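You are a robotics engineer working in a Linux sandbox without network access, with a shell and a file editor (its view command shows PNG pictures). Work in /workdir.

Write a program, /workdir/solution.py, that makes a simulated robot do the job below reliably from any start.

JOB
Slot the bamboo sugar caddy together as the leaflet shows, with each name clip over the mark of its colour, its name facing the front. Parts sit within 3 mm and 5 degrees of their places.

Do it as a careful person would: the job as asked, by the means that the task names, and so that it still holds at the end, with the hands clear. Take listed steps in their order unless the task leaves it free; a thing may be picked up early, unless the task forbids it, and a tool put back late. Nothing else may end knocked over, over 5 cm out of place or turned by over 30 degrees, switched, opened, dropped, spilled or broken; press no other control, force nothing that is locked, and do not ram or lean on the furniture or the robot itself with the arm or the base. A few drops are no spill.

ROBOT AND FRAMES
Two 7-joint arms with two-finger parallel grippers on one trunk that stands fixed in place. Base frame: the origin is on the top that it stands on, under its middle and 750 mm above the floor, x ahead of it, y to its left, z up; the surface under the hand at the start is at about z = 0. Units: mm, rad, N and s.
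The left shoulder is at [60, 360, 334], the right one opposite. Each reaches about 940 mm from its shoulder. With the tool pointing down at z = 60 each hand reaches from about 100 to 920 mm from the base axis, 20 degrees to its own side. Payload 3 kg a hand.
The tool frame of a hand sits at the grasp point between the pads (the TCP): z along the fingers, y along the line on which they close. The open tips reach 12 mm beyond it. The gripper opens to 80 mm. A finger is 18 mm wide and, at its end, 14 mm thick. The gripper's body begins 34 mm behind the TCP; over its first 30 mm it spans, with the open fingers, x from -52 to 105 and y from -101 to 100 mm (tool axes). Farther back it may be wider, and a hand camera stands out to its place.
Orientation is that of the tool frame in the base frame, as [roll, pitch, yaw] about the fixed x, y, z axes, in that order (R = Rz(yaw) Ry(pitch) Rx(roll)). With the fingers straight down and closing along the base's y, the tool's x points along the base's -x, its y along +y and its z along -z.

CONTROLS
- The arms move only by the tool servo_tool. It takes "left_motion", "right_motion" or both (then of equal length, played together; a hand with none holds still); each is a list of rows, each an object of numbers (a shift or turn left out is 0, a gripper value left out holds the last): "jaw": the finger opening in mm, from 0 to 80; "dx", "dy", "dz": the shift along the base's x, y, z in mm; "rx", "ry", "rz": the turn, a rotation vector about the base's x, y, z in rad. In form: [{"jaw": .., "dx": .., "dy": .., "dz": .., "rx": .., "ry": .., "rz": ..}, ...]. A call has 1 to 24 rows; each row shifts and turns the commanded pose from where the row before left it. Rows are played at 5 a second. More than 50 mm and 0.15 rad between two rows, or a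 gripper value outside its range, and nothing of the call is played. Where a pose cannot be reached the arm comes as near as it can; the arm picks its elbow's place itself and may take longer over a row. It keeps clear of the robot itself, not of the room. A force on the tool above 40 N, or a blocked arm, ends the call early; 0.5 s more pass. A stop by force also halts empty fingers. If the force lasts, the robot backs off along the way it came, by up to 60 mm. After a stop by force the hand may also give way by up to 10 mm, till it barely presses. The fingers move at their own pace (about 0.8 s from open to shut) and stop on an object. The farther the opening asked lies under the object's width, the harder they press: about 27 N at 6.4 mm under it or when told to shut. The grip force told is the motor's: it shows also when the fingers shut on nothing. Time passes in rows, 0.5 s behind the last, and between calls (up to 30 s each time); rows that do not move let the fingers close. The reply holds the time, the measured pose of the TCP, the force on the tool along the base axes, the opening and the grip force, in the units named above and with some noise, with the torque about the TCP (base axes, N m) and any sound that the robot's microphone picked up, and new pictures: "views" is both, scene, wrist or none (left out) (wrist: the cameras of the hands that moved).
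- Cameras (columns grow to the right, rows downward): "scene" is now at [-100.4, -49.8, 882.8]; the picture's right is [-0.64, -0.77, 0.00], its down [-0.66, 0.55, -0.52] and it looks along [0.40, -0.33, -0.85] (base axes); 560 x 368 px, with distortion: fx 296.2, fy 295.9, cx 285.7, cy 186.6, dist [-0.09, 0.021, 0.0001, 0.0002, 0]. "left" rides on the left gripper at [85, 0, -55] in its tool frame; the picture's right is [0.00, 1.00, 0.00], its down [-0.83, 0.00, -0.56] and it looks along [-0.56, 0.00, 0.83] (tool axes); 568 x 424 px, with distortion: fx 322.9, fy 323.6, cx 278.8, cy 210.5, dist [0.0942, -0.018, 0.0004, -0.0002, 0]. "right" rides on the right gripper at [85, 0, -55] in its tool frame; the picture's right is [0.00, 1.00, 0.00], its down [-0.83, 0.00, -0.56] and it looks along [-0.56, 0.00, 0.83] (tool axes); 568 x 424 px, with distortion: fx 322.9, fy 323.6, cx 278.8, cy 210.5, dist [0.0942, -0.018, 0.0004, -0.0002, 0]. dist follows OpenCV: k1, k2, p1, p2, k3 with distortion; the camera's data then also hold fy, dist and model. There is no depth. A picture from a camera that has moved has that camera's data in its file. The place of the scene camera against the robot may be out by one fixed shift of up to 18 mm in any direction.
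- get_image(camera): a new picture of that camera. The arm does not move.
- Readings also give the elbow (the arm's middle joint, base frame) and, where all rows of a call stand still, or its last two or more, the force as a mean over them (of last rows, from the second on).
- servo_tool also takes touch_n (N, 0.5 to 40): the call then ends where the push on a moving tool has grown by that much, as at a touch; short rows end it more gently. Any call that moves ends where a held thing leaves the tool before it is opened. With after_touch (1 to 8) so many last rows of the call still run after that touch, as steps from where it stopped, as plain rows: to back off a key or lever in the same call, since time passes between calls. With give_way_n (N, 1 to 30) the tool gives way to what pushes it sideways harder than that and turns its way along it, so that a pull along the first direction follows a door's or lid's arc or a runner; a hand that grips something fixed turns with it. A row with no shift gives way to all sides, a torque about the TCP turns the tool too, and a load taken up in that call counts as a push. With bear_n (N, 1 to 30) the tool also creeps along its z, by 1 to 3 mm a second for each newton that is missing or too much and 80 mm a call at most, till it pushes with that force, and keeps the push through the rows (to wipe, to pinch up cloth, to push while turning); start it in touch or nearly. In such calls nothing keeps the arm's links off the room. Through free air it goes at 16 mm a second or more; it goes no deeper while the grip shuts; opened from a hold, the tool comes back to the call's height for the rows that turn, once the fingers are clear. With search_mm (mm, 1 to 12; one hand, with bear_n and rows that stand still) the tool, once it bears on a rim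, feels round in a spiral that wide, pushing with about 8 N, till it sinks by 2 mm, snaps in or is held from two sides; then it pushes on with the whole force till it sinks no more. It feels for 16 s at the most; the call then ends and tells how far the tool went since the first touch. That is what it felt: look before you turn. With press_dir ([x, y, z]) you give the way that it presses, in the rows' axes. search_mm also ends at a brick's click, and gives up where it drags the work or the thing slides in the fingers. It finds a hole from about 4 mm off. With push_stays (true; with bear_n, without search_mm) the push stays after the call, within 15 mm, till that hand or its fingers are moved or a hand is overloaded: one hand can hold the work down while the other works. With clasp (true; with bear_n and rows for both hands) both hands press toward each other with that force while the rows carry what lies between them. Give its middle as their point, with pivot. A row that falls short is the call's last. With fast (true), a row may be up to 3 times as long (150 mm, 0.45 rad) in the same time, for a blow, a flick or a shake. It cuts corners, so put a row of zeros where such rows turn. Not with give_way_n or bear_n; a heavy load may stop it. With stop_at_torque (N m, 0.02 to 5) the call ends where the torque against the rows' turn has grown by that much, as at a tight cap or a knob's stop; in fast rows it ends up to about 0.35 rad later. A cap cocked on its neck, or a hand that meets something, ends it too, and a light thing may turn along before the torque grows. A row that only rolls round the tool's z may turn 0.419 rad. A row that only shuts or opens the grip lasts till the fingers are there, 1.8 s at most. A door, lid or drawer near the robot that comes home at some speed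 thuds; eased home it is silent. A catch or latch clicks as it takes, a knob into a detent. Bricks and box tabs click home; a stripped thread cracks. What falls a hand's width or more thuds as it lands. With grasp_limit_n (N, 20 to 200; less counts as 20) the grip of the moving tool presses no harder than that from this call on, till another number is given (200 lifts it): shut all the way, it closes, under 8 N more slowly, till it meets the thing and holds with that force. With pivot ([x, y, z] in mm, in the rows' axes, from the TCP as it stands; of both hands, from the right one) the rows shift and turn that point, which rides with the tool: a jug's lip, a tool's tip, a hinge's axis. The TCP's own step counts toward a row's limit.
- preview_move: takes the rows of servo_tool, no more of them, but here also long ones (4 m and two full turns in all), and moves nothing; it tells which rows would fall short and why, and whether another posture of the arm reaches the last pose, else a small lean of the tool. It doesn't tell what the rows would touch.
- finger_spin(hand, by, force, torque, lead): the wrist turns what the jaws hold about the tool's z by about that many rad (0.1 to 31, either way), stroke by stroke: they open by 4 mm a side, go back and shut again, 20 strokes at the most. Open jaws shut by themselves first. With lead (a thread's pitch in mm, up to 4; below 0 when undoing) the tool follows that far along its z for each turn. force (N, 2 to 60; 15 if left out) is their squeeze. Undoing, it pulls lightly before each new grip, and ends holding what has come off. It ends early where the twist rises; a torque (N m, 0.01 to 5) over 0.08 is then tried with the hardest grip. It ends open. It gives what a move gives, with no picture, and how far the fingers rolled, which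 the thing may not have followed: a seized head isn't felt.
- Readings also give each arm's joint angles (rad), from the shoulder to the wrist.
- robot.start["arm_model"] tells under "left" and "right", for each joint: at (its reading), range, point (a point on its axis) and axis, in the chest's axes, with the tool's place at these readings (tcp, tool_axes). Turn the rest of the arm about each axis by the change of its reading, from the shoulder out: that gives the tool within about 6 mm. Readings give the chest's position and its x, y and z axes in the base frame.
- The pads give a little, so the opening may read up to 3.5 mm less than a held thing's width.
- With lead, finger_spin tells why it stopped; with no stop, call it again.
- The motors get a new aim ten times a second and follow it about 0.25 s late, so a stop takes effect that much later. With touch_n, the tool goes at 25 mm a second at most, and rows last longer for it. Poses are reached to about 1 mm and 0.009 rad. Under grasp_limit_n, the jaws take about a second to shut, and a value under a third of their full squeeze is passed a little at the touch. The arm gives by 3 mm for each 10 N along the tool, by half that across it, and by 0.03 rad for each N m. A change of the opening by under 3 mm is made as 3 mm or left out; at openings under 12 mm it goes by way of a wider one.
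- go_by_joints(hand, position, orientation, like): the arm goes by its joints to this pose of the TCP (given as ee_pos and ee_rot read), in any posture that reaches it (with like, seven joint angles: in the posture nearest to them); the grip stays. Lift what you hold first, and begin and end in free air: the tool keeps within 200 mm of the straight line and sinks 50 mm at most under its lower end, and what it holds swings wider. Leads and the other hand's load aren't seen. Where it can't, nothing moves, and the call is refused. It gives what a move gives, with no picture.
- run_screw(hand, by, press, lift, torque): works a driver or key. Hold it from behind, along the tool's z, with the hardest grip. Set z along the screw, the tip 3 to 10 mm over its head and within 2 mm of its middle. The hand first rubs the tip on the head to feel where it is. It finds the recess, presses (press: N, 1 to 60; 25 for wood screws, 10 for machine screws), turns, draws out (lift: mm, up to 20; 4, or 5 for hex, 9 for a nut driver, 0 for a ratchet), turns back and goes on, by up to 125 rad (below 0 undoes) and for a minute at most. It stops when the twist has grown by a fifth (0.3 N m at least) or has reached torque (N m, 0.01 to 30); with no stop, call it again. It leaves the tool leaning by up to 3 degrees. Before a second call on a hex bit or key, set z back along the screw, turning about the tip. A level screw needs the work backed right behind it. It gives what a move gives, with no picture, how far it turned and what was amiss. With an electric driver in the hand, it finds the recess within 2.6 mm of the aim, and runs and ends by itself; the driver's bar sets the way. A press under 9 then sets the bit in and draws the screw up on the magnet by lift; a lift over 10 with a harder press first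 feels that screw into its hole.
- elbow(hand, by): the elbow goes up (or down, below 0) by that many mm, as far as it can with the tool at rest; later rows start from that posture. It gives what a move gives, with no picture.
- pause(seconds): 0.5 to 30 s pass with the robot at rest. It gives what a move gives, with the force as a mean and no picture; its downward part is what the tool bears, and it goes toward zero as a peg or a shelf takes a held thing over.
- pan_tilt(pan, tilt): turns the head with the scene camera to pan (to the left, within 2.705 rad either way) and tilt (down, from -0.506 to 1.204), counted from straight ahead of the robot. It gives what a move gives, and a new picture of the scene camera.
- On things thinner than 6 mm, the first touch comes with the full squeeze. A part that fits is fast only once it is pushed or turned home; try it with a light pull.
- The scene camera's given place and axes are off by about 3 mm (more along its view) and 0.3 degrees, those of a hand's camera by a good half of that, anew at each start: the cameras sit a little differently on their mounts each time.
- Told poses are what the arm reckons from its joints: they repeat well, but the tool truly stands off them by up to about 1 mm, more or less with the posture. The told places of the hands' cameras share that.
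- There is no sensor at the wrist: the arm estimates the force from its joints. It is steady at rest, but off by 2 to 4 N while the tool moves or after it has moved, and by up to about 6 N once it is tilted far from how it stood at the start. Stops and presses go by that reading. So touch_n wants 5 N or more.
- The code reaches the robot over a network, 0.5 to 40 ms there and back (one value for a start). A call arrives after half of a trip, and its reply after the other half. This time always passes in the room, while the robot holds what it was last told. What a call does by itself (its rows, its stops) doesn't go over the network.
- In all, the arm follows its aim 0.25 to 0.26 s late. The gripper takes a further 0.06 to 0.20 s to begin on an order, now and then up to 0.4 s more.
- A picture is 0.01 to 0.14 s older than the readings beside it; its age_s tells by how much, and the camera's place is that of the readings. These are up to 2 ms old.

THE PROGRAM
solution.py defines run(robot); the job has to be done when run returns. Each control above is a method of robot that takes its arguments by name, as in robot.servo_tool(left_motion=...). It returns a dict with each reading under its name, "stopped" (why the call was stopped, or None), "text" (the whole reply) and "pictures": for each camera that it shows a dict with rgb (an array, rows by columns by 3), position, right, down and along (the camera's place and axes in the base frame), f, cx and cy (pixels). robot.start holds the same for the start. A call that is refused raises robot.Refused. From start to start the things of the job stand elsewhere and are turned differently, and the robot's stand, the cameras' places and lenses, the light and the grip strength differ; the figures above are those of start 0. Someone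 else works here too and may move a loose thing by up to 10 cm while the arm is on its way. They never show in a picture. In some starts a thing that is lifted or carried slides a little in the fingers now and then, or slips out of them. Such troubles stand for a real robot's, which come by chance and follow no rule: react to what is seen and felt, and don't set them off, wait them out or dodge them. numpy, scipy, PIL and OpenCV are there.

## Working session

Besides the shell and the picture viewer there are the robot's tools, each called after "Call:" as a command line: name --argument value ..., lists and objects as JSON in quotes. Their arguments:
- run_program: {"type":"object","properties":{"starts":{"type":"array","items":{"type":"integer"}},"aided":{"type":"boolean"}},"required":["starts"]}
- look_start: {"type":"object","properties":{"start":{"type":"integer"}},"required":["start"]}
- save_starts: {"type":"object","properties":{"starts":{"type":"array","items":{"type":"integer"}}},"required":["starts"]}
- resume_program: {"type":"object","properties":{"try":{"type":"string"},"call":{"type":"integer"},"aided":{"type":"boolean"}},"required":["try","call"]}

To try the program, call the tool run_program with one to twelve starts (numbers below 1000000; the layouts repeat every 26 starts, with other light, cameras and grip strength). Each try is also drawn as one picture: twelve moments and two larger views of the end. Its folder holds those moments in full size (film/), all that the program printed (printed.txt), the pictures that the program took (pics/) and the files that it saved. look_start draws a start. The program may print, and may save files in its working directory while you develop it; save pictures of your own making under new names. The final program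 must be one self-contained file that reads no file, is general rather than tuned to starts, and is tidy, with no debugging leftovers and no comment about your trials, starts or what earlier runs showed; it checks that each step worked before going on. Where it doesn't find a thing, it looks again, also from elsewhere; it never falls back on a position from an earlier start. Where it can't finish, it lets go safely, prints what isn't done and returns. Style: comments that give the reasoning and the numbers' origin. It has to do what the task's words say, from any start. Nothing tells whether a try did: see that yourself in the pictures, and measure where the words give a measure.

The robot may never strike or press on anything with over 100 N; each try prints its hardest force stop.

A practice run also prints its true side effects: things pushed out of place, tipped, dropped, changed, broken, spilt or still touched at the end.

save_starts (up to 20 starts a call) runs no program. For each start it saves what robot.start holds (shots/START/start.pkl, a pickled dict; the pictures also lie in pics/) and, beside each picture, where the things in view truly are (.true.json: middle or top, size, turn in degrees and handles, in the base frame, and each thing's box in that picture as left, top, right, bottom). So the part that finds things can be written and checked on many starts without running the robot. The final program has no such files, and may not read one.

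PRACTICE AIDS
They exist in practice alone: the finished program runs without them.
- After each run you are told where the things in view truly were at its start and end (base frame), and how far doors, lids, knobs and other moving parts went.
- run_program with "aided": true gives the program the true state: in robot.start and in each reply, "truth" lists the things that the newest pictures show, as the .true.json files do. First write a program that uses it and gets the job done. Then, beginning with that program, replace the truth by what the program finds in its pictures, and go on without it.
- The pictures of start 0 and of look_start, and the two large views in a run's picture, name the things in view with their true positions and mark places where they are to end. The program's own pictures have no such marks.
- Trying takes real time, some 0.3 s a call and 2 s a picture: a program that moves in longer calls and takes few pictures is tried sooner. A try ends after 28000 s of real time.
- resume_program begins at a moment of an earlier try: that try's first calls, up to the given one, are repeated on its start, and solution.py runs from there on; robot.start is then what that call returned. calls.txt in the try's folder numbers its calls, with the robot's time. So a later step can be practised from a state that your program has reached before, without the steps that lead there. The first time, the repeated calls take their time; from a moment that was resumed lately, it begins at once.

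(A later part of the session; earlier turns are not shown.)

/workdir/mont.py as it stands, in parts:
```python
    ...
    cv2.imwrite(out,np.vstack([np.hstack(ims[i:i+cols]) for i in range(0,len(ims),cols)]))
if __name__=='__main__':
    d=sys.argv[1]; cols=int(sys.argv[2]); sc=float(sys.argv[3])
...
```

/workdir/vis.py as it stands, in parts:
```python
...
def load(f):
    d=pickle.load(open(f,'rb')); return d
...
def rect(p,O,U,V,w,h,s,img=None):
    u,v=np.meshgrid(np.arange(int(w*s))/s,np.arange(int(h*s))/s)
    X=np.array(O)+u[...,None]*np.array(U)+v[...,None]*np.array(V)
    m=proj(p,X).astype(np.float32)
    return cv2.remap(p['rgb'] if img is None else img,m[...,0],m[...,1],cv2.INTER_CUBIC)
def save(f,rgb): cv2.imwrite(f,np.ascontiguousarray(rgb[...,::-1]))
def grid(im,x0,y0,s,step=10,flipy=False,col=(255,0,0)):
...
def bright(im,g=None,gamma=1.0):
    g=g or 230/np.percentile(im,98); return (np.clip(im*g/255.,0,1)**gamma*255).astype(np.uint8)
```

Call:
run_program --starts '[12]'

```text
start 12: the program ran to its end; ended at 136 s after 107 calls; force stops 0; side effects: none; picture: runs/008_start12/film.png
truly, at the start (base frame, mm): caddy base middle [363.0, -469.0, 84.0], turned 88.0 degrees; stepped fin middle [364.0, -739.0, 71.0], turned 178.0 degrees; stepped fin middle [366.0, -674.0, 71.0], turned 178.0 degrees; low cross wall middle [517.0, -184.0, 38.0], turned 88.0 degrees; middle cross wall middle [367.0, -179.0, 51.0], turned 88.0 degrees; high cross wall middle [287.0, -177.0, 63.0], turned 88.0 degrees; header sign middle [447.0, -182.0, 40.0], turned 88.0 degrees; name clip middle [528.0, -459.0, 39.0], turned 88.0 degrees; name clip middle [524.0, -599.0, 39.0], turned 88.0 degrees; name clip middle [530.0, -389.0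, 39.0], turned 88.0 degrees; name clip middle [526.0, -529.0, 39.0], turned 88.0 degrees; wall holder middle [402.0, -180.0, 17.0], turned 88.0 degrees; long grey board middle [393.0, -470.0, 4.0], turned 88.0 degrees; clip rail middle [527.0, -494.0, 28.0], turned 88.0 degrees
truly, at the end (base frame, mm): caddy base middle [363.0, -469.0, 84.0], turned 88.0 degrees; stepped fin middle [362.0, -804.0, 71.0], turned 178.0 degrees; stepped fin middle [364.0, -739.0, 71.0], turned 178.0 degrees; stepped fin middle [366.0, -674.0, 71.0], turned 178.0 degrees; low cross wall middle [516.0, -184.0, 38.0], turned 88.0 degrees; middle cross wall middle [366.0, -179.0, 51.0], turned 88.0 degrees; high cross wall middle [286.0, -177.0, 63.0], turned 88.0 degrees; header sign middle [446.0, -181.0, 40.0], turned 88.0 degrees; name clip middle [528.0, -459.0, 39.0], turned 88.0 degrees; name clip middle [524.0, -599.0, 39.0], turned 88.0 degrees; name clip middle [530.0, -389.0, 39.0], turned 88.0 degrees; name clip middle [526.0, -529.0, 39.0], turned 88.0 degrees; wall holder middle [402.0, -180.0, 17.0], turned 88.0 degrees; long grey board middle [393.0, -470.0, 4.0], turned 88.0 degrees; clip rail middle [527.0, -494.0, 28.0], turned 88.0 degrees
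-0.593, 2.63, 0.307, 0.368, -1.325] F [0.0, -0.7, -1.1] t 118.8 
go [ 447.  -181.7  270. ] err [-0.1 -0.2 -0.7] [ 0.  4. -2.] q [1.089, -0.351, -0.651, 2.543, -0.267, 0.902, -0.897] F [0.9, 0.9, -0.1] t 120.5 
goj [ 500. -300.  330.] q [ 0.81 -0.38 -0.63  2.4  -0.26  1.07 -0.45] rear -35.0 minz 258.0 minx 342.0
   -> [ 499.7 -300.6  330. ] [0.826, -0.386, -0.646, 2.4, -0.262, 1.073, -0.435] 122.1 None
    err [-0.3 -0.6  0. ] [-3.  3. -6.]
goj [ 600. -100.  380.] q [ 0.78  0.13 -0.35  1.78  0.05  1.23  0.42] rear -34.0 minz 318.0 minx 354.0
   -> [599.9 -99.9 379.6] [0.777, 0.134, -0.349, 1.784, 0.049, 1.234, 0.415] 124.1 None
    err [-0.1  0.1 -0.4] [-0.  2. -0.]
goj [ 500. -300.  330.] q [ 0.51 -0.33 -0.36  2.41 -0.13  1.05 -0.55] rear -39.0 minz 318.0 minx 354.0
   -> [ 499.7 -300.1  330. ] [0.497, -0.326, -0.342, 2.407, -0.122, 1.049, -0.553] 127.5 None
    err [-0.3 -0.1  0. ] [1. 1. 0.]
goj [ 447. -182.  270.] q [ 0.5  -0.28 -0.07  2.55 -0.02  0.87 -1.09] rear -56.0 minz 258.0 minx 342.0
   -> [ 446.7 -181.4  269.8] [0.494, -0.284, -0.059, 2.553, -0.028, 0.871, -1.08] 129.0 None
    err [-0.3  0.3 -0.2] [-3. -3. -2.]
go [ 447.  -181.7   98. ] err [0.3 0.2 0.3] [ 0.  2. -0.] q [0.49, 0.14, -0.054, 2.641, 0.026, 0.363, -1.124] F [-1.0, 0.2, 0.4] t 130.7 
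go [ 447.  -181.7   61. ] err [0.4 0.7 1.9] [ 0.  2. -0.] q [0.478, 0.253, -0.038, 2.625, 0.042, 0.267, -1.134] F [0.2, -0.8, 1.4] t 133.5 stopped in row 10 (right hand): the force on the tool changed by as much as was asked; the
jaw 30 30.5 0.2 [0.0, -0.3, 0.7] None
go [ 447.  -181.7  230. ] err [-0.4 -1.  -0.1] [ 2.  2. -0.] q [0.471, -0.211, -0.042, 2.599, -0.01, 0.756, -1.098] F [-0.3, 0.2, -0.1] t 136.1 
t: 136.1
left_ee_pos: [600.0, 41.4, 384.0]
left_ee_rot: [-3.141, 0.969, 1.571]
left_contact_force: [0.2, -0.2, -1.2]
left_moment: [0.02, -0.03, 0.05]
left_gripper_width: 80.0
left_grasp_force: 0.1
left_joint angles: [0.471, 0.089, -0.134, 2.004, 1.152, 1.031, -1.866]
left_elbow: [162.0, 320.0, 642.0]
right_ee_pos: [446.6, -182.7, 229.9]
right_ee_rot: [3.14, 0.002, -1.606]
right_contact_force: [-0.3, 0.2, -0.1]
right_moment: [-0.01, 0.16, -0.06]
right_gripper_width: 30.5
right_grasp_force: 0.1
right_joint angles: [0.471, -0.211, -0.042, 2.599, -0.01, 0.756, -1.098]
right_elbow: [74.0, -357.0, 660.0]
right joints allow a turn about the tool's z of: [3.316, -2.618]
chest position: [0.1, 0.1, 333.9]
chest axes: [[1.0, -0.0001, 0.0], [0.0001, 1.0, 0.0], [0.0, 0.0, 1.0]]
head pan, tilt: [-0.621, 0.92]
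```

```bash
cd /workdir; head -32 runs/008_start12/printed.txt | cut -c1-170 | tail -26; python3 -c "
from vis import *
from explib import *
out=[]
s=3.3
for r,n,dx in (('008','high',29),('008','mid',29),('008','low',29),('008','sign',0),('007','fin',0)):
    d=load(f'runs/{r}_start12/{n}_L.pkl'); p=d['pic']; P=d['p']
    X=np.array([1.,0,0]); Z=np.array([0,0,1.])
    im=rect(p,P-(dx+140)*X+20*Z,X,-Z,280,130,s); out.append(grid(bright(im,gamma=0.7),-140,20,s,flipy=True))
ims=[load(f'runs/008_start12/{n}.pkl')['pic']['rgb'] for n in ('high_up','mid_up')]
out.append(cv2.resize(np.hstack(ims),out[0].shape[1::-1]))
save('pics/m.png',np.vstack([np.hstack(out[i:i+2]) for i in (0,2,4)]))
"
```

```text
===== high
goj [ 288. -147.  230.] q [ 0.72 -0.42  0.15  2.75 -0.18  1.08 -0.59] rear -119.0 minz 219.0 minx 184.0
   -> [ 287.7 -147.3  229.7] [0.717, -0.421, 0.148, 2.752, -0.18, 1.086, -0.59] 9.6 None
    err [-0.4 -0.2 -0.3] [-2.  3.  3.]
[ 0.01467168 -0.30703054 -0.2       ]
go [ 288.1 -147.1  149. ] err [ 0.  -0.   0.5] [ 2.  3. -2.] q [0.679, -0.206, 0.169, 2.815, -0.251, 0.819, -0.497] F [-0.2, 0.5, 0.5] t 11.9 
go [ 288.1 -147.1  109. ] err [-0.2  0.3  0. ] [2. 3. 0.] q [0.651, -0.065, 0.176, 2.815, -0.335, 0.688, -0.419] F [0.8, 0.9, 0.5] t 13.8 
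jaw 0 4.8 31.4 [1.7, 1.1, 0.5] None
go [ 288.1 -147.1  114. ] err [-0.1 -0.1 -0.2] [ 4.  1. -1.] q [0.653, -0.084, 0.176, 2.819, -0.325, 0.7, -0.429] F [0.6, 0.1, -1.1] t 16.8 
go [ 288.1 -147.1  119. ] err [ 0.  -0.4 -0.3] [4. 1. 1.] q [0.656, -0.103, 0.176, 2.819, -0.312, 0.716, -0.442] F [0.8, 0.6, -1.6] t 17.9 
go [ 288.1 -147.1  124. ] err [ 0.1 -0.3 -0.3] [2. 3. 0.] q [0.658, -0.12, 0.176, 2.819, -0.298, 0.733, -0.454] F [-0.2, 0.5, -1.2] t 19.1 
go [ 288.1 -147.1  129. ] err [ 0.  -0.  -0.1] [2. 3. 0.] q [0.661, -0.138, 0.176, 2.819, -0.288, 0.75, -0.463] F [-0.4, 0.5, -2.0] t 20.2 
go [ 288.1 -147.1  139. ] err [ 0.1 -0.3 -0.1] [2. 3. 0.] q [0.667, -0.173, 0.176, 2.819, -0.269, 0.782, -0.482] F [-0.6, 0.6, -1.3] t 21.5 
go [ 288.1 -147.1  270. ] err [-0.5 -0.3  0. ] [ 2.  3. -2.] q [0.707, -0.499, 0.159, 2.702, -0.152, 1.21, -0.627] F [-0.6, 0.4, -0.9] t 23.0 
goj [ 500. -300.  330.] q [ 0.23 -0.13 -0.02  2.19 -0.19  1.38 -0.51] rear -138.0 minz 258.0 minx 184.0
   -> [ 500.5 -301.   329.8] [0.241, -0.129, -0.026, 2.189, -0.194, 1.386, -0.506] 24.8 None
    err [ 0.5 -1.  -0.2] [-1.  2.  1.]
goj [ 629. -100.  380.] q [0.35 0.46 0.05 1.26 0.11 1.74 0.4 ] rear 9.0 minz 318.0 minx 367.0
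   -> [628.9 -99.5 379.6] [0.351, 0.464, 0.047, 1.262, 0.108, 1.74, 0.394] 27.0 None
    err [-0.1  0.5 -0.4] [-3. -2.  3.]
goj [ 500. -300.  330.] q [ 0.23 -0.13 -0.02  2.19 -0.19  1.38 -0.51] rear 8.0 minz 319.0 minx 367.0
   -> [ 500.3 -300.3  330. ] [0.22, -0.131, -0.005, 2.19, -0.188, 1.382, -0.501] 30.6 None
    err [ 0.3 -0.3  0. ] [ 0. -3. -6.]
goj [ 288. -147.  270.] q [ 0.85 -0.49  0.02  2.7  -0.22  1.22 -0.57] rear -121.0 minz 259.0 minx 184.0
   -> [ 287.7 -147.1  269.7] [0.833, -0.494, 0.038, 2.702, -0.211, 1.215, -0.572] 32.3 None
    err [-0.4 -0.  -0.3] [ 2. -3.  3.]
```

View /workdir/pics/m.png

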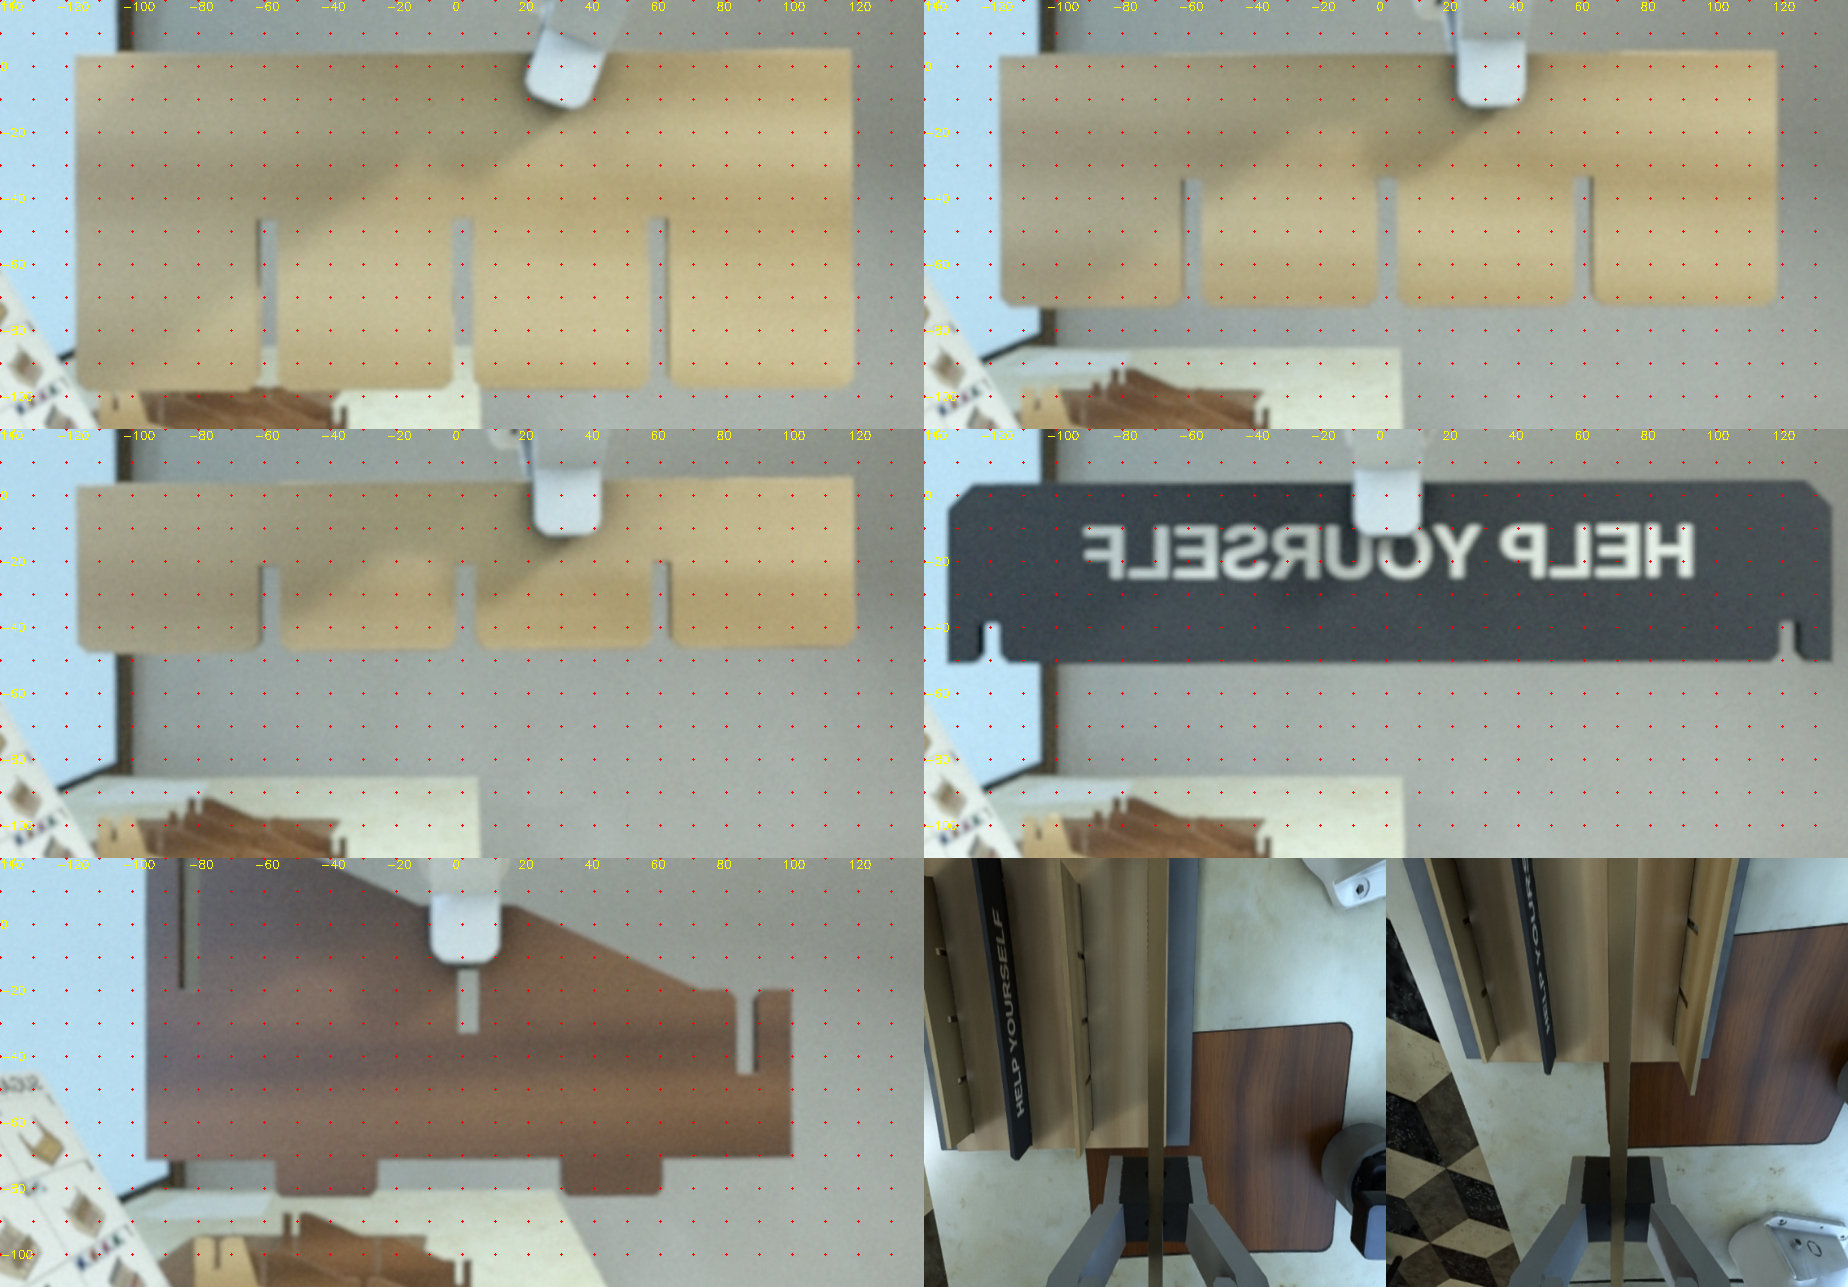

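```bash
mkdir -p /workdir/src; cd /workdir; cat > src/p1_math.py <<'E'

# ---------------------------------------------------------------- poses

def rot(axis, angle):
    """Rotation matrix (or a stack of them) about axis 0, 1 or 2."""
    angle = np.asarray(angle, float)
    i, j = (axis + 1) % 3, (axis + 2) % 3
    R = np.zeros(angle.shape + (3, 3))
    R[..., axis, axis] = 1
    R[..., i, i] = R[..., j, j] = np.cos(angle)
    R[..., j, i] = np.sin(angle)
    R[..., i, j] = -R[..., j, i]
    return R


def pose(at=(0, 0, 0), R=np.eye(3)):
    T = np.eye(4)
    T[:3, :3], T[:3, 3] = R, at
    return T


def flat(x, y, z=0.0, deg=0.0):
    """An upright pose, turned by deg about the vertical."""
    return pose((x, y, z), rot(2, math.radians(deg)))


def nudge(v):
    """The pose of a shift v[:3] and a rotation vector v[3:]."""
    return pose(v[:3], Rotation.from_rotvec(v[3:]).as_matrix())


def apart(A, B):
    """Shift and rotation vector that lead from pose A to pose B, in A's axes."""
    D = inv(A) @ B
    return np.r_[D[:3, 3], Rotation.from_matrix(D[:3, :3]).as_rotvec()]


def apply(T, points):
    return points @ T[:3, :3].T + T[:3, 3]


def heading(T):
    return math.degrees(math.atan2(T[1, 0], T[0, 0]))


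def raised(T, dz):
    return flat(0, 0, dz) @ T

E
cat > src/p2_shape.py <<'E'

# ---------------------------------------------------------------- shapes

class Slab:
    """An outline in the x-z plane (anticlockwise), extruded along y, then put at `at`."""

    CELL = 0.25  # mm per cell of the raster that answers "is this point inside?"

    def __init__(self, outline, thick, at=np.eye(4), holes=()):
        self.outline, self.half, self.at = np.array(outline, float), thick / 2, at
        self.holes = [np.array(h, float)[::-1] for h in holes]
        self.lo, self.hi = self.outline.min(0), self.outline.max(0)
        raster = np.zeros(((self.hi - self.lo) / self.CELL).astype(int)[::-1] + 2, np.uint8)
        cv2.fillPoly(raster, [np.round((o - self.lo) / self.CELL).astype(np.int32)
                              for o in [self.outline] + self.holes], 1)
        # Shrunk by half a millimetre, so that a slab does not hide its own edges.
        self.raster = cv2.erode(raster, np.ones((5, 5), np.uint8), borderValue=0) > 0

    def edges(self, step):
        """Points along all edges: rows of [point, tangent, normal of either face]."""
        rows = []
        for ring in [self.outline] + self.holes:
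            ring = np.insert(ring, 1, 0.0, axis=1)
            ways = np.roll(ring, -1, 0) - ring
            lengths = np.linalg.norm(ways, axis=1)
            ways /= lengths[:, None]
            outs = np.stack([ways[:, 2], 0 * lengths, -ways[:, 0]], 1)
            across = np.array([0.0, 1, 0])
            for i, (p, way, out, length) in enumerate(zip(ring, ways, outs, lengths)):
                if length > 4:  # shorter edges drown in the blur of their neighbours
                    for s in self._spread(length, step):
                        for side in (-across, across):
                            rows.append([p + s * way + self.half * side, way, out, side])
                if out @ outs[i - 1] < 0.8 and min(length, lengths[i - 1]) > 4:
                    for s in self._spread(2 * self.half, step):
                        rows.append([p + (s - self.half) * across, across, out, outs[i - 1]])
        rows = np.array(rows) @ self.at[:3, :3].T
        rows[:, 0] += self.at[:3, 3]
        return rows

    @staticmethod
    def _spread(length, step):
        n = max(1, int(length / step + 0.37))
        return (np.arange(n) + 0.5) * length / n

    def hides(self, T, eye, points):
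        """Which of the points this slab, on a body at T, hides from the eye."""
        back = inv(T @ self.at)
        a = apply(back, points)
        d = apply(back, eye) - a
        d[np.abs(d) < 1e-9] = 1e-9
        t0 = (np.array([self.lo[0], 0.4 - self.half, self.lo[1]]) - a) / d
        t1 = (np.array([self.hi[0], self.half - 0.4, self.hi[1]]) - a) / d
        enter = np.maximum(np.minimum(t0, t1).max(1), 0)
        leave = np.minimum(np.maximum(t0, t1).min(1), 1)
        hit = np.flatnonzero(enter < leave)
        t = enter[hit, None] + (leave - enter)[hit, None] * np.linspace(0.02, 0.98, 9)
        xz = a[hit, None, ::2] + t[..., None] * d[hit, None, ::2]
        cell = np.round((xz - self.lo) / self.CELL).astype(int)
        hidden = np.zeros(len(points), bool)
        hidden[hit] = self.raster[cell[..., 1], cell[..., 0]].any(1)
        return hidden


class Shape:
    """A rigid body of slabs."""

    def __init__(self, *slabs, step=4.0):
        self.slabs = slabs
        self.edges = np.concatenate([s.edges(step) for s in slabs])
        self.points = self.edges[:, 0]


def box(x0, x1, z0, z1):
    return [(x0, z0), (x1, z0), (x1, z1), (x0, z1)]


def slot(x, mouth, root, half=2.9, bevel=2.5):
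    """Outline points of a slot with a bevelled mouth, in anticlockwise order."""
    s = 1 if root > mouth else -1
    return [(x - s * (half + bevel), mouth), (x - s * half, mouth + s * bevel), (x - s * half, root),
            (x + s * half, root), (x + s * half, mouth + s * bevel), (x + s * (half + bevel), mouth)]

E
cat > src/p3_view.py <<'E'

# ---------------------------------------------------------------- seeing

class View:
    """One picture with its camera; `mount` corrects the told place of the camera."""

    def __init__(self, picture, blinds=(), mount=np.eye(4)):
        axes = np.array([picture["right"], picture["down"], picture["along"]], float).T
        self.told = pose(picture["position"], Rotation.from_matrix(axes).as_matrix())
        self.cam = self.told @ mount
        self.f = np.array([picture["f"], picture.get("fy", picture["f"])])
        self.centre = np.array([picture["cx"], picture["cy"]])
        self.dist = np.array(picture.get("dist", np.zeros(5)), float)
        self.rgb = np.asarray(picture["rgb"], np.float32)
        self.size = np.array(self.rgb.shape[1::-1])
        self.blinds = list(blinds)  # (shape, pose) of what stands before the lens
        smooth = cv2.GaussianBlur(self.rgb, (0, 0), 0.8)
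        self.slope = [cv2.Sobel(smooth, cv2.CV_32F, *d, scale=1 / 8) for d in ((1, 0), (0, 1))]
        # Edges are judged against the local brightness, so dark wood counts like pale wood.
        grey = cv2.GaussianBlur(self.rgb.mean(2), (0, 0), 3)
        self.level = grey + 0.25 * grey.mean()

    def project(self, points, cam=None):
        c = apply(inv(self.cam if cam is None else cam), points)
        xy = np.clip(c[..., :2] / np.maximum(c[..., 2:], 1e-3), -2, 2)
        x, y = xy[..., 0], xy[..., 1]
        r2 = x * x + y * y
        k1, k2, p1, p2, k3 = self.dist
        near = np.minimum(r2, 2)  # the lens polynomial folds back far outside the picture
        gain = 1 + near * (k1 + near * (k2 + near * k3))
        return np.stack([x * gain + 2 * p1 * x * y + p2 * (r2 + 2 * x * x),
                         y * gain + p1 * (r2 + 2 * y * y) + 2 * p2 * x * y], -1) * self.f + self.centre

    def inside(self, uv, border=4):
        return np.all((uv > border) & (uv < self.size - 1 - border), -1)

    def open_to(self, points, bodies):
        """Which points are in the picture and behind none of the (shape, pose) bodies."""
        free = self.inside(self.project(points))
        for shape, T in list(bodies) + self.blinds:
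            for slab in shape.slabs:
                free[free] = ~slab.hides(T, self.cam[:3, 3], points[free])
        return free

    def visible(self, edges, bodies):
        """Which edge points (base frame) can be seen, on an edge that is not seen end on."""
        to_eye = self.cam[:3, 3] - edges[:, 0]
        to_eye /= np.linalg.norm(to_eye, axis=1)[:, None]
        along, face_a, face_b = np.einsum("nkj,nj->kn", edges[:, 1:], to_eye)
        seen = (np.maximum(face_a, face_b) > 0.03) & (np.abs(along) < 0.96)
        seen[seen] = self.open_to(edges[seen, 0], bodies)
        return seen

    def trace(self, edges):
        """Pixels of edge points, and the unit vectors along and across the edge there."""
        uv = self.project(edges[..., 0, :])
        along = self.project(edges[..., 0, :] + edges[..., 1, :]) - uv
        along /= np.linalg.norm(along, axis=-1, keepdims=True) + 1e-9
        return uv, along, along[..., ::-1] * (1, -1)

    @staticmethod
    def sample(image, uv):
        uv = uv.astype(np.float32)
        return cv2.remap(image, uv[..., 0], uv[..., 1], cv2.INTER_LINEAR, borderMode=cv2.BORDER_REPLICATE)

    def find_edges(self, edges, reach):
        """For each edge point: where the picture's nearest good edge lies, its normal and a weight."""
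        uv, along, across = self.trace(edges)
        offsets = np.arange(-reach - 0.5, reach + 0.6, 0.5)
        line = uv[:, None] + offsets[:, None] * across[:, None]
        gx, gy = (sum(self.sample(s, line + k * along[:, None]) for k in (-1.5, 0, 1.5)) / 3 for s in self.slope)
        normal = np.linalg.norm(gx * across[:, None, :1] + gy * across[:, None, 1:], axis=2)
        astray = np.linalg.norm(gx * along[:, None, :1] + gy * along[:, None, 1:], axis=2)
        level = self.sample(self.level, uv[:, None])
        left, mid, right = normal[:, :-2], normal[:, 1:-1], normal[:, 2:]
        contrast = np.maximum(mid - 1.5 * astray[:, 1:-1], 0) / level
        # Weight: a half at a slope of 4 % of the brightness per pixel, well above the grain.
        weight = ((mid >= left) & (mid > right)) * contrast ** 2 / (contrast ** 2 + 0.04 ** 2)
        best = np.argmax(weight * np.exp(-0.5 * (offsets[1:-1] / (0.6 * reach)) ** 2), 1)
        n = np.arange(len(uv))
        a, b, c = left[n, best], mid[n, best], right[n, best]
        shift = offsets[best + 1] + np.clip(0.25 * (a - c) / np.minimum(a - 2 * b + c, -1e-6), -0.25, 0.25)
        return uv + shift[:, None] * across, across, weight[n, best]


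def placed(edges, T):
    out = edges @ T[:3, :3].T
    out[:, 0] += T[:3, 3]
    return out

E
cat > src/p0_head.py <<'E'
import itertools
import math

import cv2
import numpy as np
from numpy.linalg import inv, norm
from scipy.spatial.transform import Rotation

E
cat > shapefit.py <<'E'
import pickle,sys
for f in ('p0_head','p1_math','p2_shape','p3_view'): exec(open(f'src/{f}.py').read())
np.set_printoptions(precision=2,suppress=True,linewidth=160)
LIE=pose(R=rot(0,-math.pi/2))   # slab z -> +y
def finger_shape():
    side=[(0,-7),(0,13.5),(16,13.5),(16,-5),(28,-24),(28,-36),(10,-36),(10,-22),(5,-7)][::-1]
    return Shape(Slab(side,23,pose(R=rot(2,math.pi/2))))
FING=finger_shape()
def blinds(d,w):
    T=pose(d['p'],d['R']); return [(FING,T@flat(0,w/2-0.7)),(FING,T@flat(0,0,0,180)@flat(0,w/2-0.7))]
P0=dict(x=363,y=-469,z=8,yaw=-2,floor=16,sl=15.5,sw=3.2,sx=42,sy=58,nx=-82,nd=127,post=-64,kx=-53,kz=116,fx=70,fz=66,nh=2.9,
  fin_x=10,fin_y=-270,fin_z=18,fin_yaw=0,fs1=-82,fs2=82,fsh=2.9,fa=-68,fb=15,fc=70,
  c0=0,c1=0,c2=0,c3=0,c4=0,c5=0,
  wx=0,wy=290,wz=5,wyaw=0,hx=39,hL=135,hW=137,hy=0, fhx=10,fhL=75,fhW=95,fhy=-270)
def build(p):
    holes=[box(sx*p['sx']-p['sl'],sx*p['sx']+p['sl'],y*p['sy']-p['sw'],y*p['sy']+p['sw']) for sx in(-1,1) for y in(-1,0,1)]
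    floor=Slab(box(-97,97,-121,121),p['floor'],flat(0,0,p['floor']/2)@LIE,holes)
    side=[(-97,p['floor']),(97,p['floor']),(97,p['fz']),(p['fx'],p['fz']),(p['kx'],p['kz']),(p['post'],151)]+slot(p['nx'],151,p['nd'],p['nh'])+[(-97,151)]
    base=Shape(floor,*[Slab(side,5,flat(0,y)) for y in(-118.5,118.5)])
    fin=[(-95,0),(95,0),(95,50)]+slot(p['fs2'],50,25,p['fsh'])+[(p['fc'],50),(p['fb'],75)]+slot(0,75,37.5,p['fsh'])+[(-p['fb'],75),(p['fa'],100)]+slot(p['fs1'],100,50,p['fsh'])+[(-95,100)]
    fin=Shape(Slab(fin,5))
    T=flat(p['x'],p['y'],p['z'],p['yaw'])
    out=[(base,T)]
    F=T@flat(p['fin_x'],p['fin_y'],p['fin_z'],p['fin_yaw'])
    out+=[(fin,F@flat(0,y)) for y in(-65,0,65)]
    out.append((Shape(Slab(box(-p['fhL'],p['fhL'],-p['fhW'],p['fhW']),18,flat(0,0,9)@LIE)),T@flat(p['fhx'],p['fhy'])))
    W=T@flat(p['wx'],p['wy'],p['wz'],p['wyaw'])
    for x,h in((-76,100),(4,75),(154,50)):
        o=[(-115,0)]+sum([slot(y,0,h/2) for y in(-58,0,58)],[])+[(115,0),(115,h),(-115,h)]
        out.append((Shape(Slab(o,5)),W@flat(x-10,0,0,90)))
    out.append((Shape(Slab([(-131,0),(131,0),(131,46),(123,54),(-123,54),(-131,46)],5)),W@flat(74,0,0,90)))
    out.append((Shape(Slab(box(-p['hL'],p['hL'],-p['hW'],p['hW']),18,flat(0,0,9)@LIE)),T@flat(p['hx']-10,290+p['hy'])))
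    return out
def mount(p): return nudge(np.array([p['c0'],p['c1'],p['c2'],p['c3']/100,p['c4']/100,p['c5']/100]))
def draw(v,E,s=2):
    im=cv2.resize(np.clip(v.rgb*220/np.percentile(v.rgb,98),0,255).astype(np.uint8),None,fx=s,fy=s,interpolation=cv2.INTER_CUBIC)
    for u in v.project(E[:,0]): cv2.circle(im,tuple(np.round(((u+.5)*s-.5)*8).astype(int)),6,(255,0,0),-1,cv2.LINE_AA,3)
    return im
def bundle(views,p,keys,reaches,build=build):
    for reach in reaches:
        B=build(p); E=np.concatenate([placed(s.edges,T) for s,T in B])
        obs=[]
        for v in views:
            v.cam=v.told@mount(p); m=np.flatnonzero(v.visible(E,B)); obs.append((m,)+v.find_edges(E[m],reach))
        def res(p):
            E=np.concatenate([placed(s.edges,T) for s,T in build(p)])
            return np.concatenate([((v.project(E[m,0],v.told@mount(p))-uv)*n).sum(1) for v,(m,uv,n,w) in zip(views,obs)])
        r=res(p); w=np.concatenate([o[3] for o in obs])
        J=np.stack([(res({**p,k:p[k]+1e-3})-r)/1e-3 for k in keys],1)
        d=np.zeros(len(keys))
        for _ in range(5):
            ww=w/(1+((r+J@d)/(reach/3))**2)
            d=-np.linalg.solve(J.T@(J*ww[:,None])+0.05*np.eye(len(keys)),J.T@(ww*r))
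        for k,x in zip(keys,d): p[k]+=x
        print(reach,'rms',np.sqrt((ww*(r+J@d)**2).sum()/ww.sum()).round(3),ww.sum().round(),len(r))
    print({k:round(float(p[k]),2) for k in keys})
    return p
if __name__=='__main__':
    names='top top2 w0 w1 s1 w2 k0 f1 f1b f2 n1 n2 s2 n3 f3 top3'.split()
    views=[]
    for n in names:
        d=pickle.load(open(f'runs/005_start12/{n}.pkl','rb')); views.append(View(d['pic'],blinds(d,80)))
    p=dict(P0)
    k1='x y z yaw c0 c1 c2 c3 c4 c5 fin_x fin_y wx wy hx hy fhx fhy'.split()
    p=bundle(views,p,k1,(8,8,6,5,4))
    p=bundle(views,p,list(P0),(4,3,3,2,2,2))
    pickle.dump(p,open('shape_p.pkl','wb'))
    B=build(p); E=np.concatenate([placed(s.edges,T) for s,T in B])
    ims=[draw(v,E[v.visible(E,B)],1.6) for v in [views[names.index(n)] for n in('top2','w2','f2','n1')]]
    cv2.imwrite('pics/m.png',np.vstack([np.hstack(ims[:2]),np.hstack(ims[2:])])[...,::-1])
E
time python3 shapefit.py
```

```text
8 rms 1.374 11809.0 17752
8 rms 1.079 13300.0 17774
6 rms 0.902 12730.0 17797
5 rms 0.818 12239.0 17810
4 rms 0.735 11519.0 17812
{'x': 363.64, 'y': -470.31, 'z': 6.68, 'yaw': -1.85, 'c0': -0.89, 'c1': 0.9, 'c2': -0.16, 'c3': -0.28, 'c4': -0.19, 'c5': -0.03, 'fin_x': 9.83, 'fin_y': -270.63, 'wx': 0.95, 'wy': 290.74, 'hx': 40.03, 'hy': 0.5, 'fhx': 10.07, 'fhy': -270.73}
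4 rms 0.716 11650.0 17811
3 rms 0.614 10649.0 17819
3 rms 0.613 10671.0 17854
2 rms 0.501 9040.0 17868
2 rms 0.5 9038.0 17853
2 rms 0.5 9043.0 17856
{'x': 363.77, 'y': -470.32, 'z': 6.72, 'yaw': -1.86, 'floor': 16.01, 'sl': 15.73, 'sw': 3.13, 'sx': 42.11, 'sy': 57.77, 'nx': -82.58, 'nd': 128.71, 'post': -66.71, 'kx': -55.48, 'kz': 116.45, 'fx': 69.49, 'fz': 66.04, 'nh': 3.18, 'fin_x': 9.76, 'fin_y': -270.66, 'fin_z': 17.82, 'fin_yaw': 0.02, 'fs1': -82.24, 'fs2': 82.28, 'fsh': 3.1, 'fa': -69.21, 'fb': 14.06, 'fc': 68.46, 'c0': -1.02, 'c1': 0.78, 'c2': -0.02, 'c3': -0.31, 'c4': -0.14, 'c5': -0.01, 'wx': 0.77, 'wy': 290.75, 'wz': 5.07, 'wyaw': 0.04, 'hx': 39.97, 'hL': 134.83, 'hW': 137.59, 'hy': 0.74, 'fhx': 10.0, 'fhL': 74.92, 'fhW': 95.15, 'fhy': -270.75}
real	0m11.725s
user	0m12.568s
sys	0m0.437s
```

View /workdir/pics/m.png

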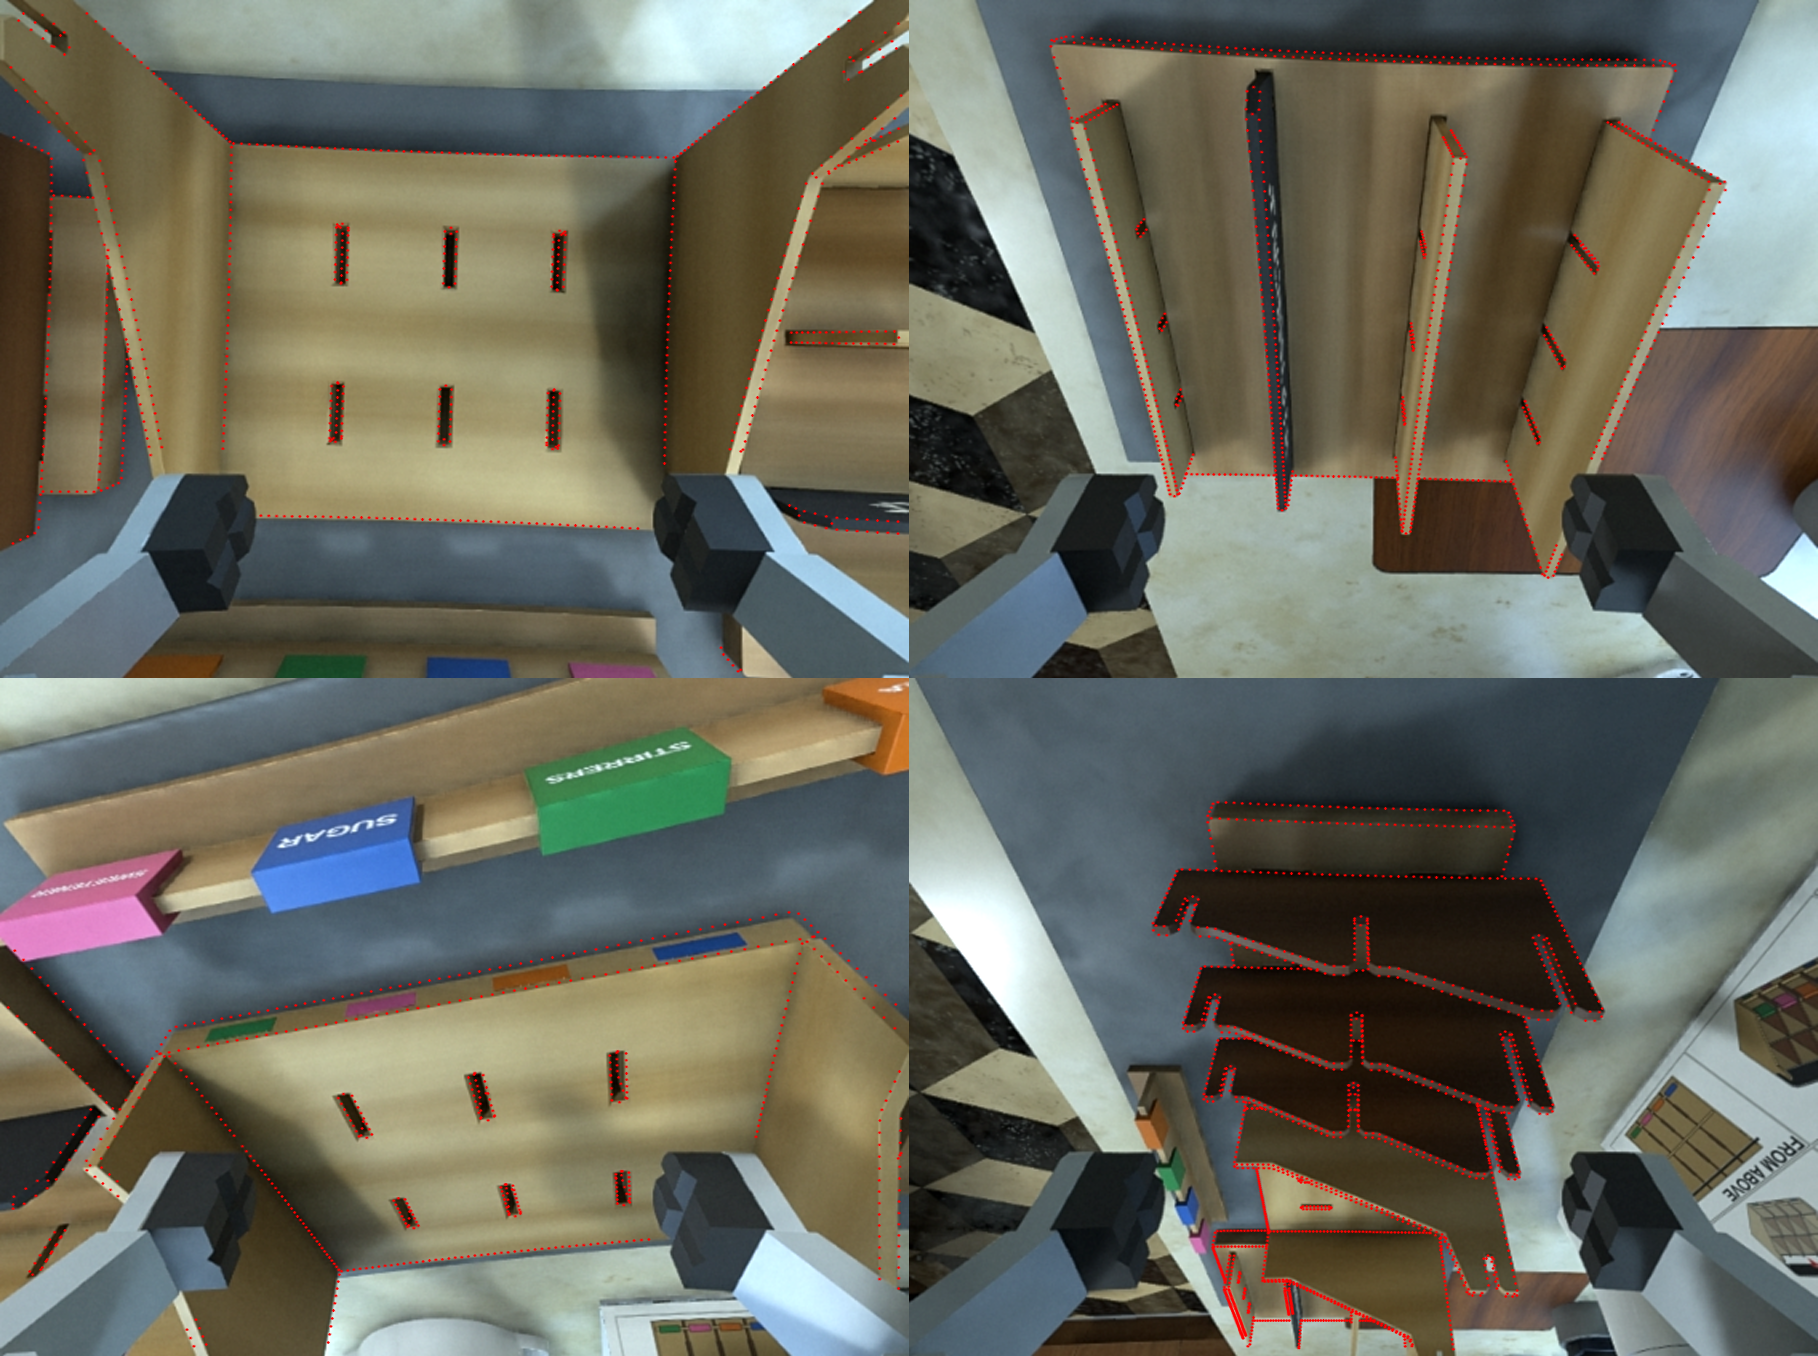

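```bash
cd /workdir; python3 -c "
from vis import *
def crop(f,x0,y0,w,h,s):
    im=load(f)['pic']['rgb'][y0:y0+h,x0:x0+w]; return bright(cv2.resize(im,None,fx=s,fy=s,interpolation=cv2.INTER_CUBIC),gamma=0.7)
a=crop('runs/007_start12/clip_own.pkl',185,220,200,200,3)
b=crop('runs/007_start12/clip_at.pkl',185,220,200,200,3)
c=crop('runs/006_start12/own30.pkl',140,224,300,200,2)
c=np.vstack([c,np.zeros((200,600,3),np.uint8)])
d=load('runs/005_start12/k2.pkl')['pic']['rgb']; e=load('runs/007_start12/clip_pre.pkl')['pic']['rgb'];
f=crop('runs/005_start12/k1.pkl',440,100,128,170,2.49)
row=np.hstack([bright(d),bright(e),f[:423]if 0 else cv2.resize(f,(320,424)),np.zeros((424,1800-568*2-320,3),np.uint8)])
save('pics/m.png',np.vstack([np.hstack([a,b,c]),row]))
"
```

```text
(no output)
```

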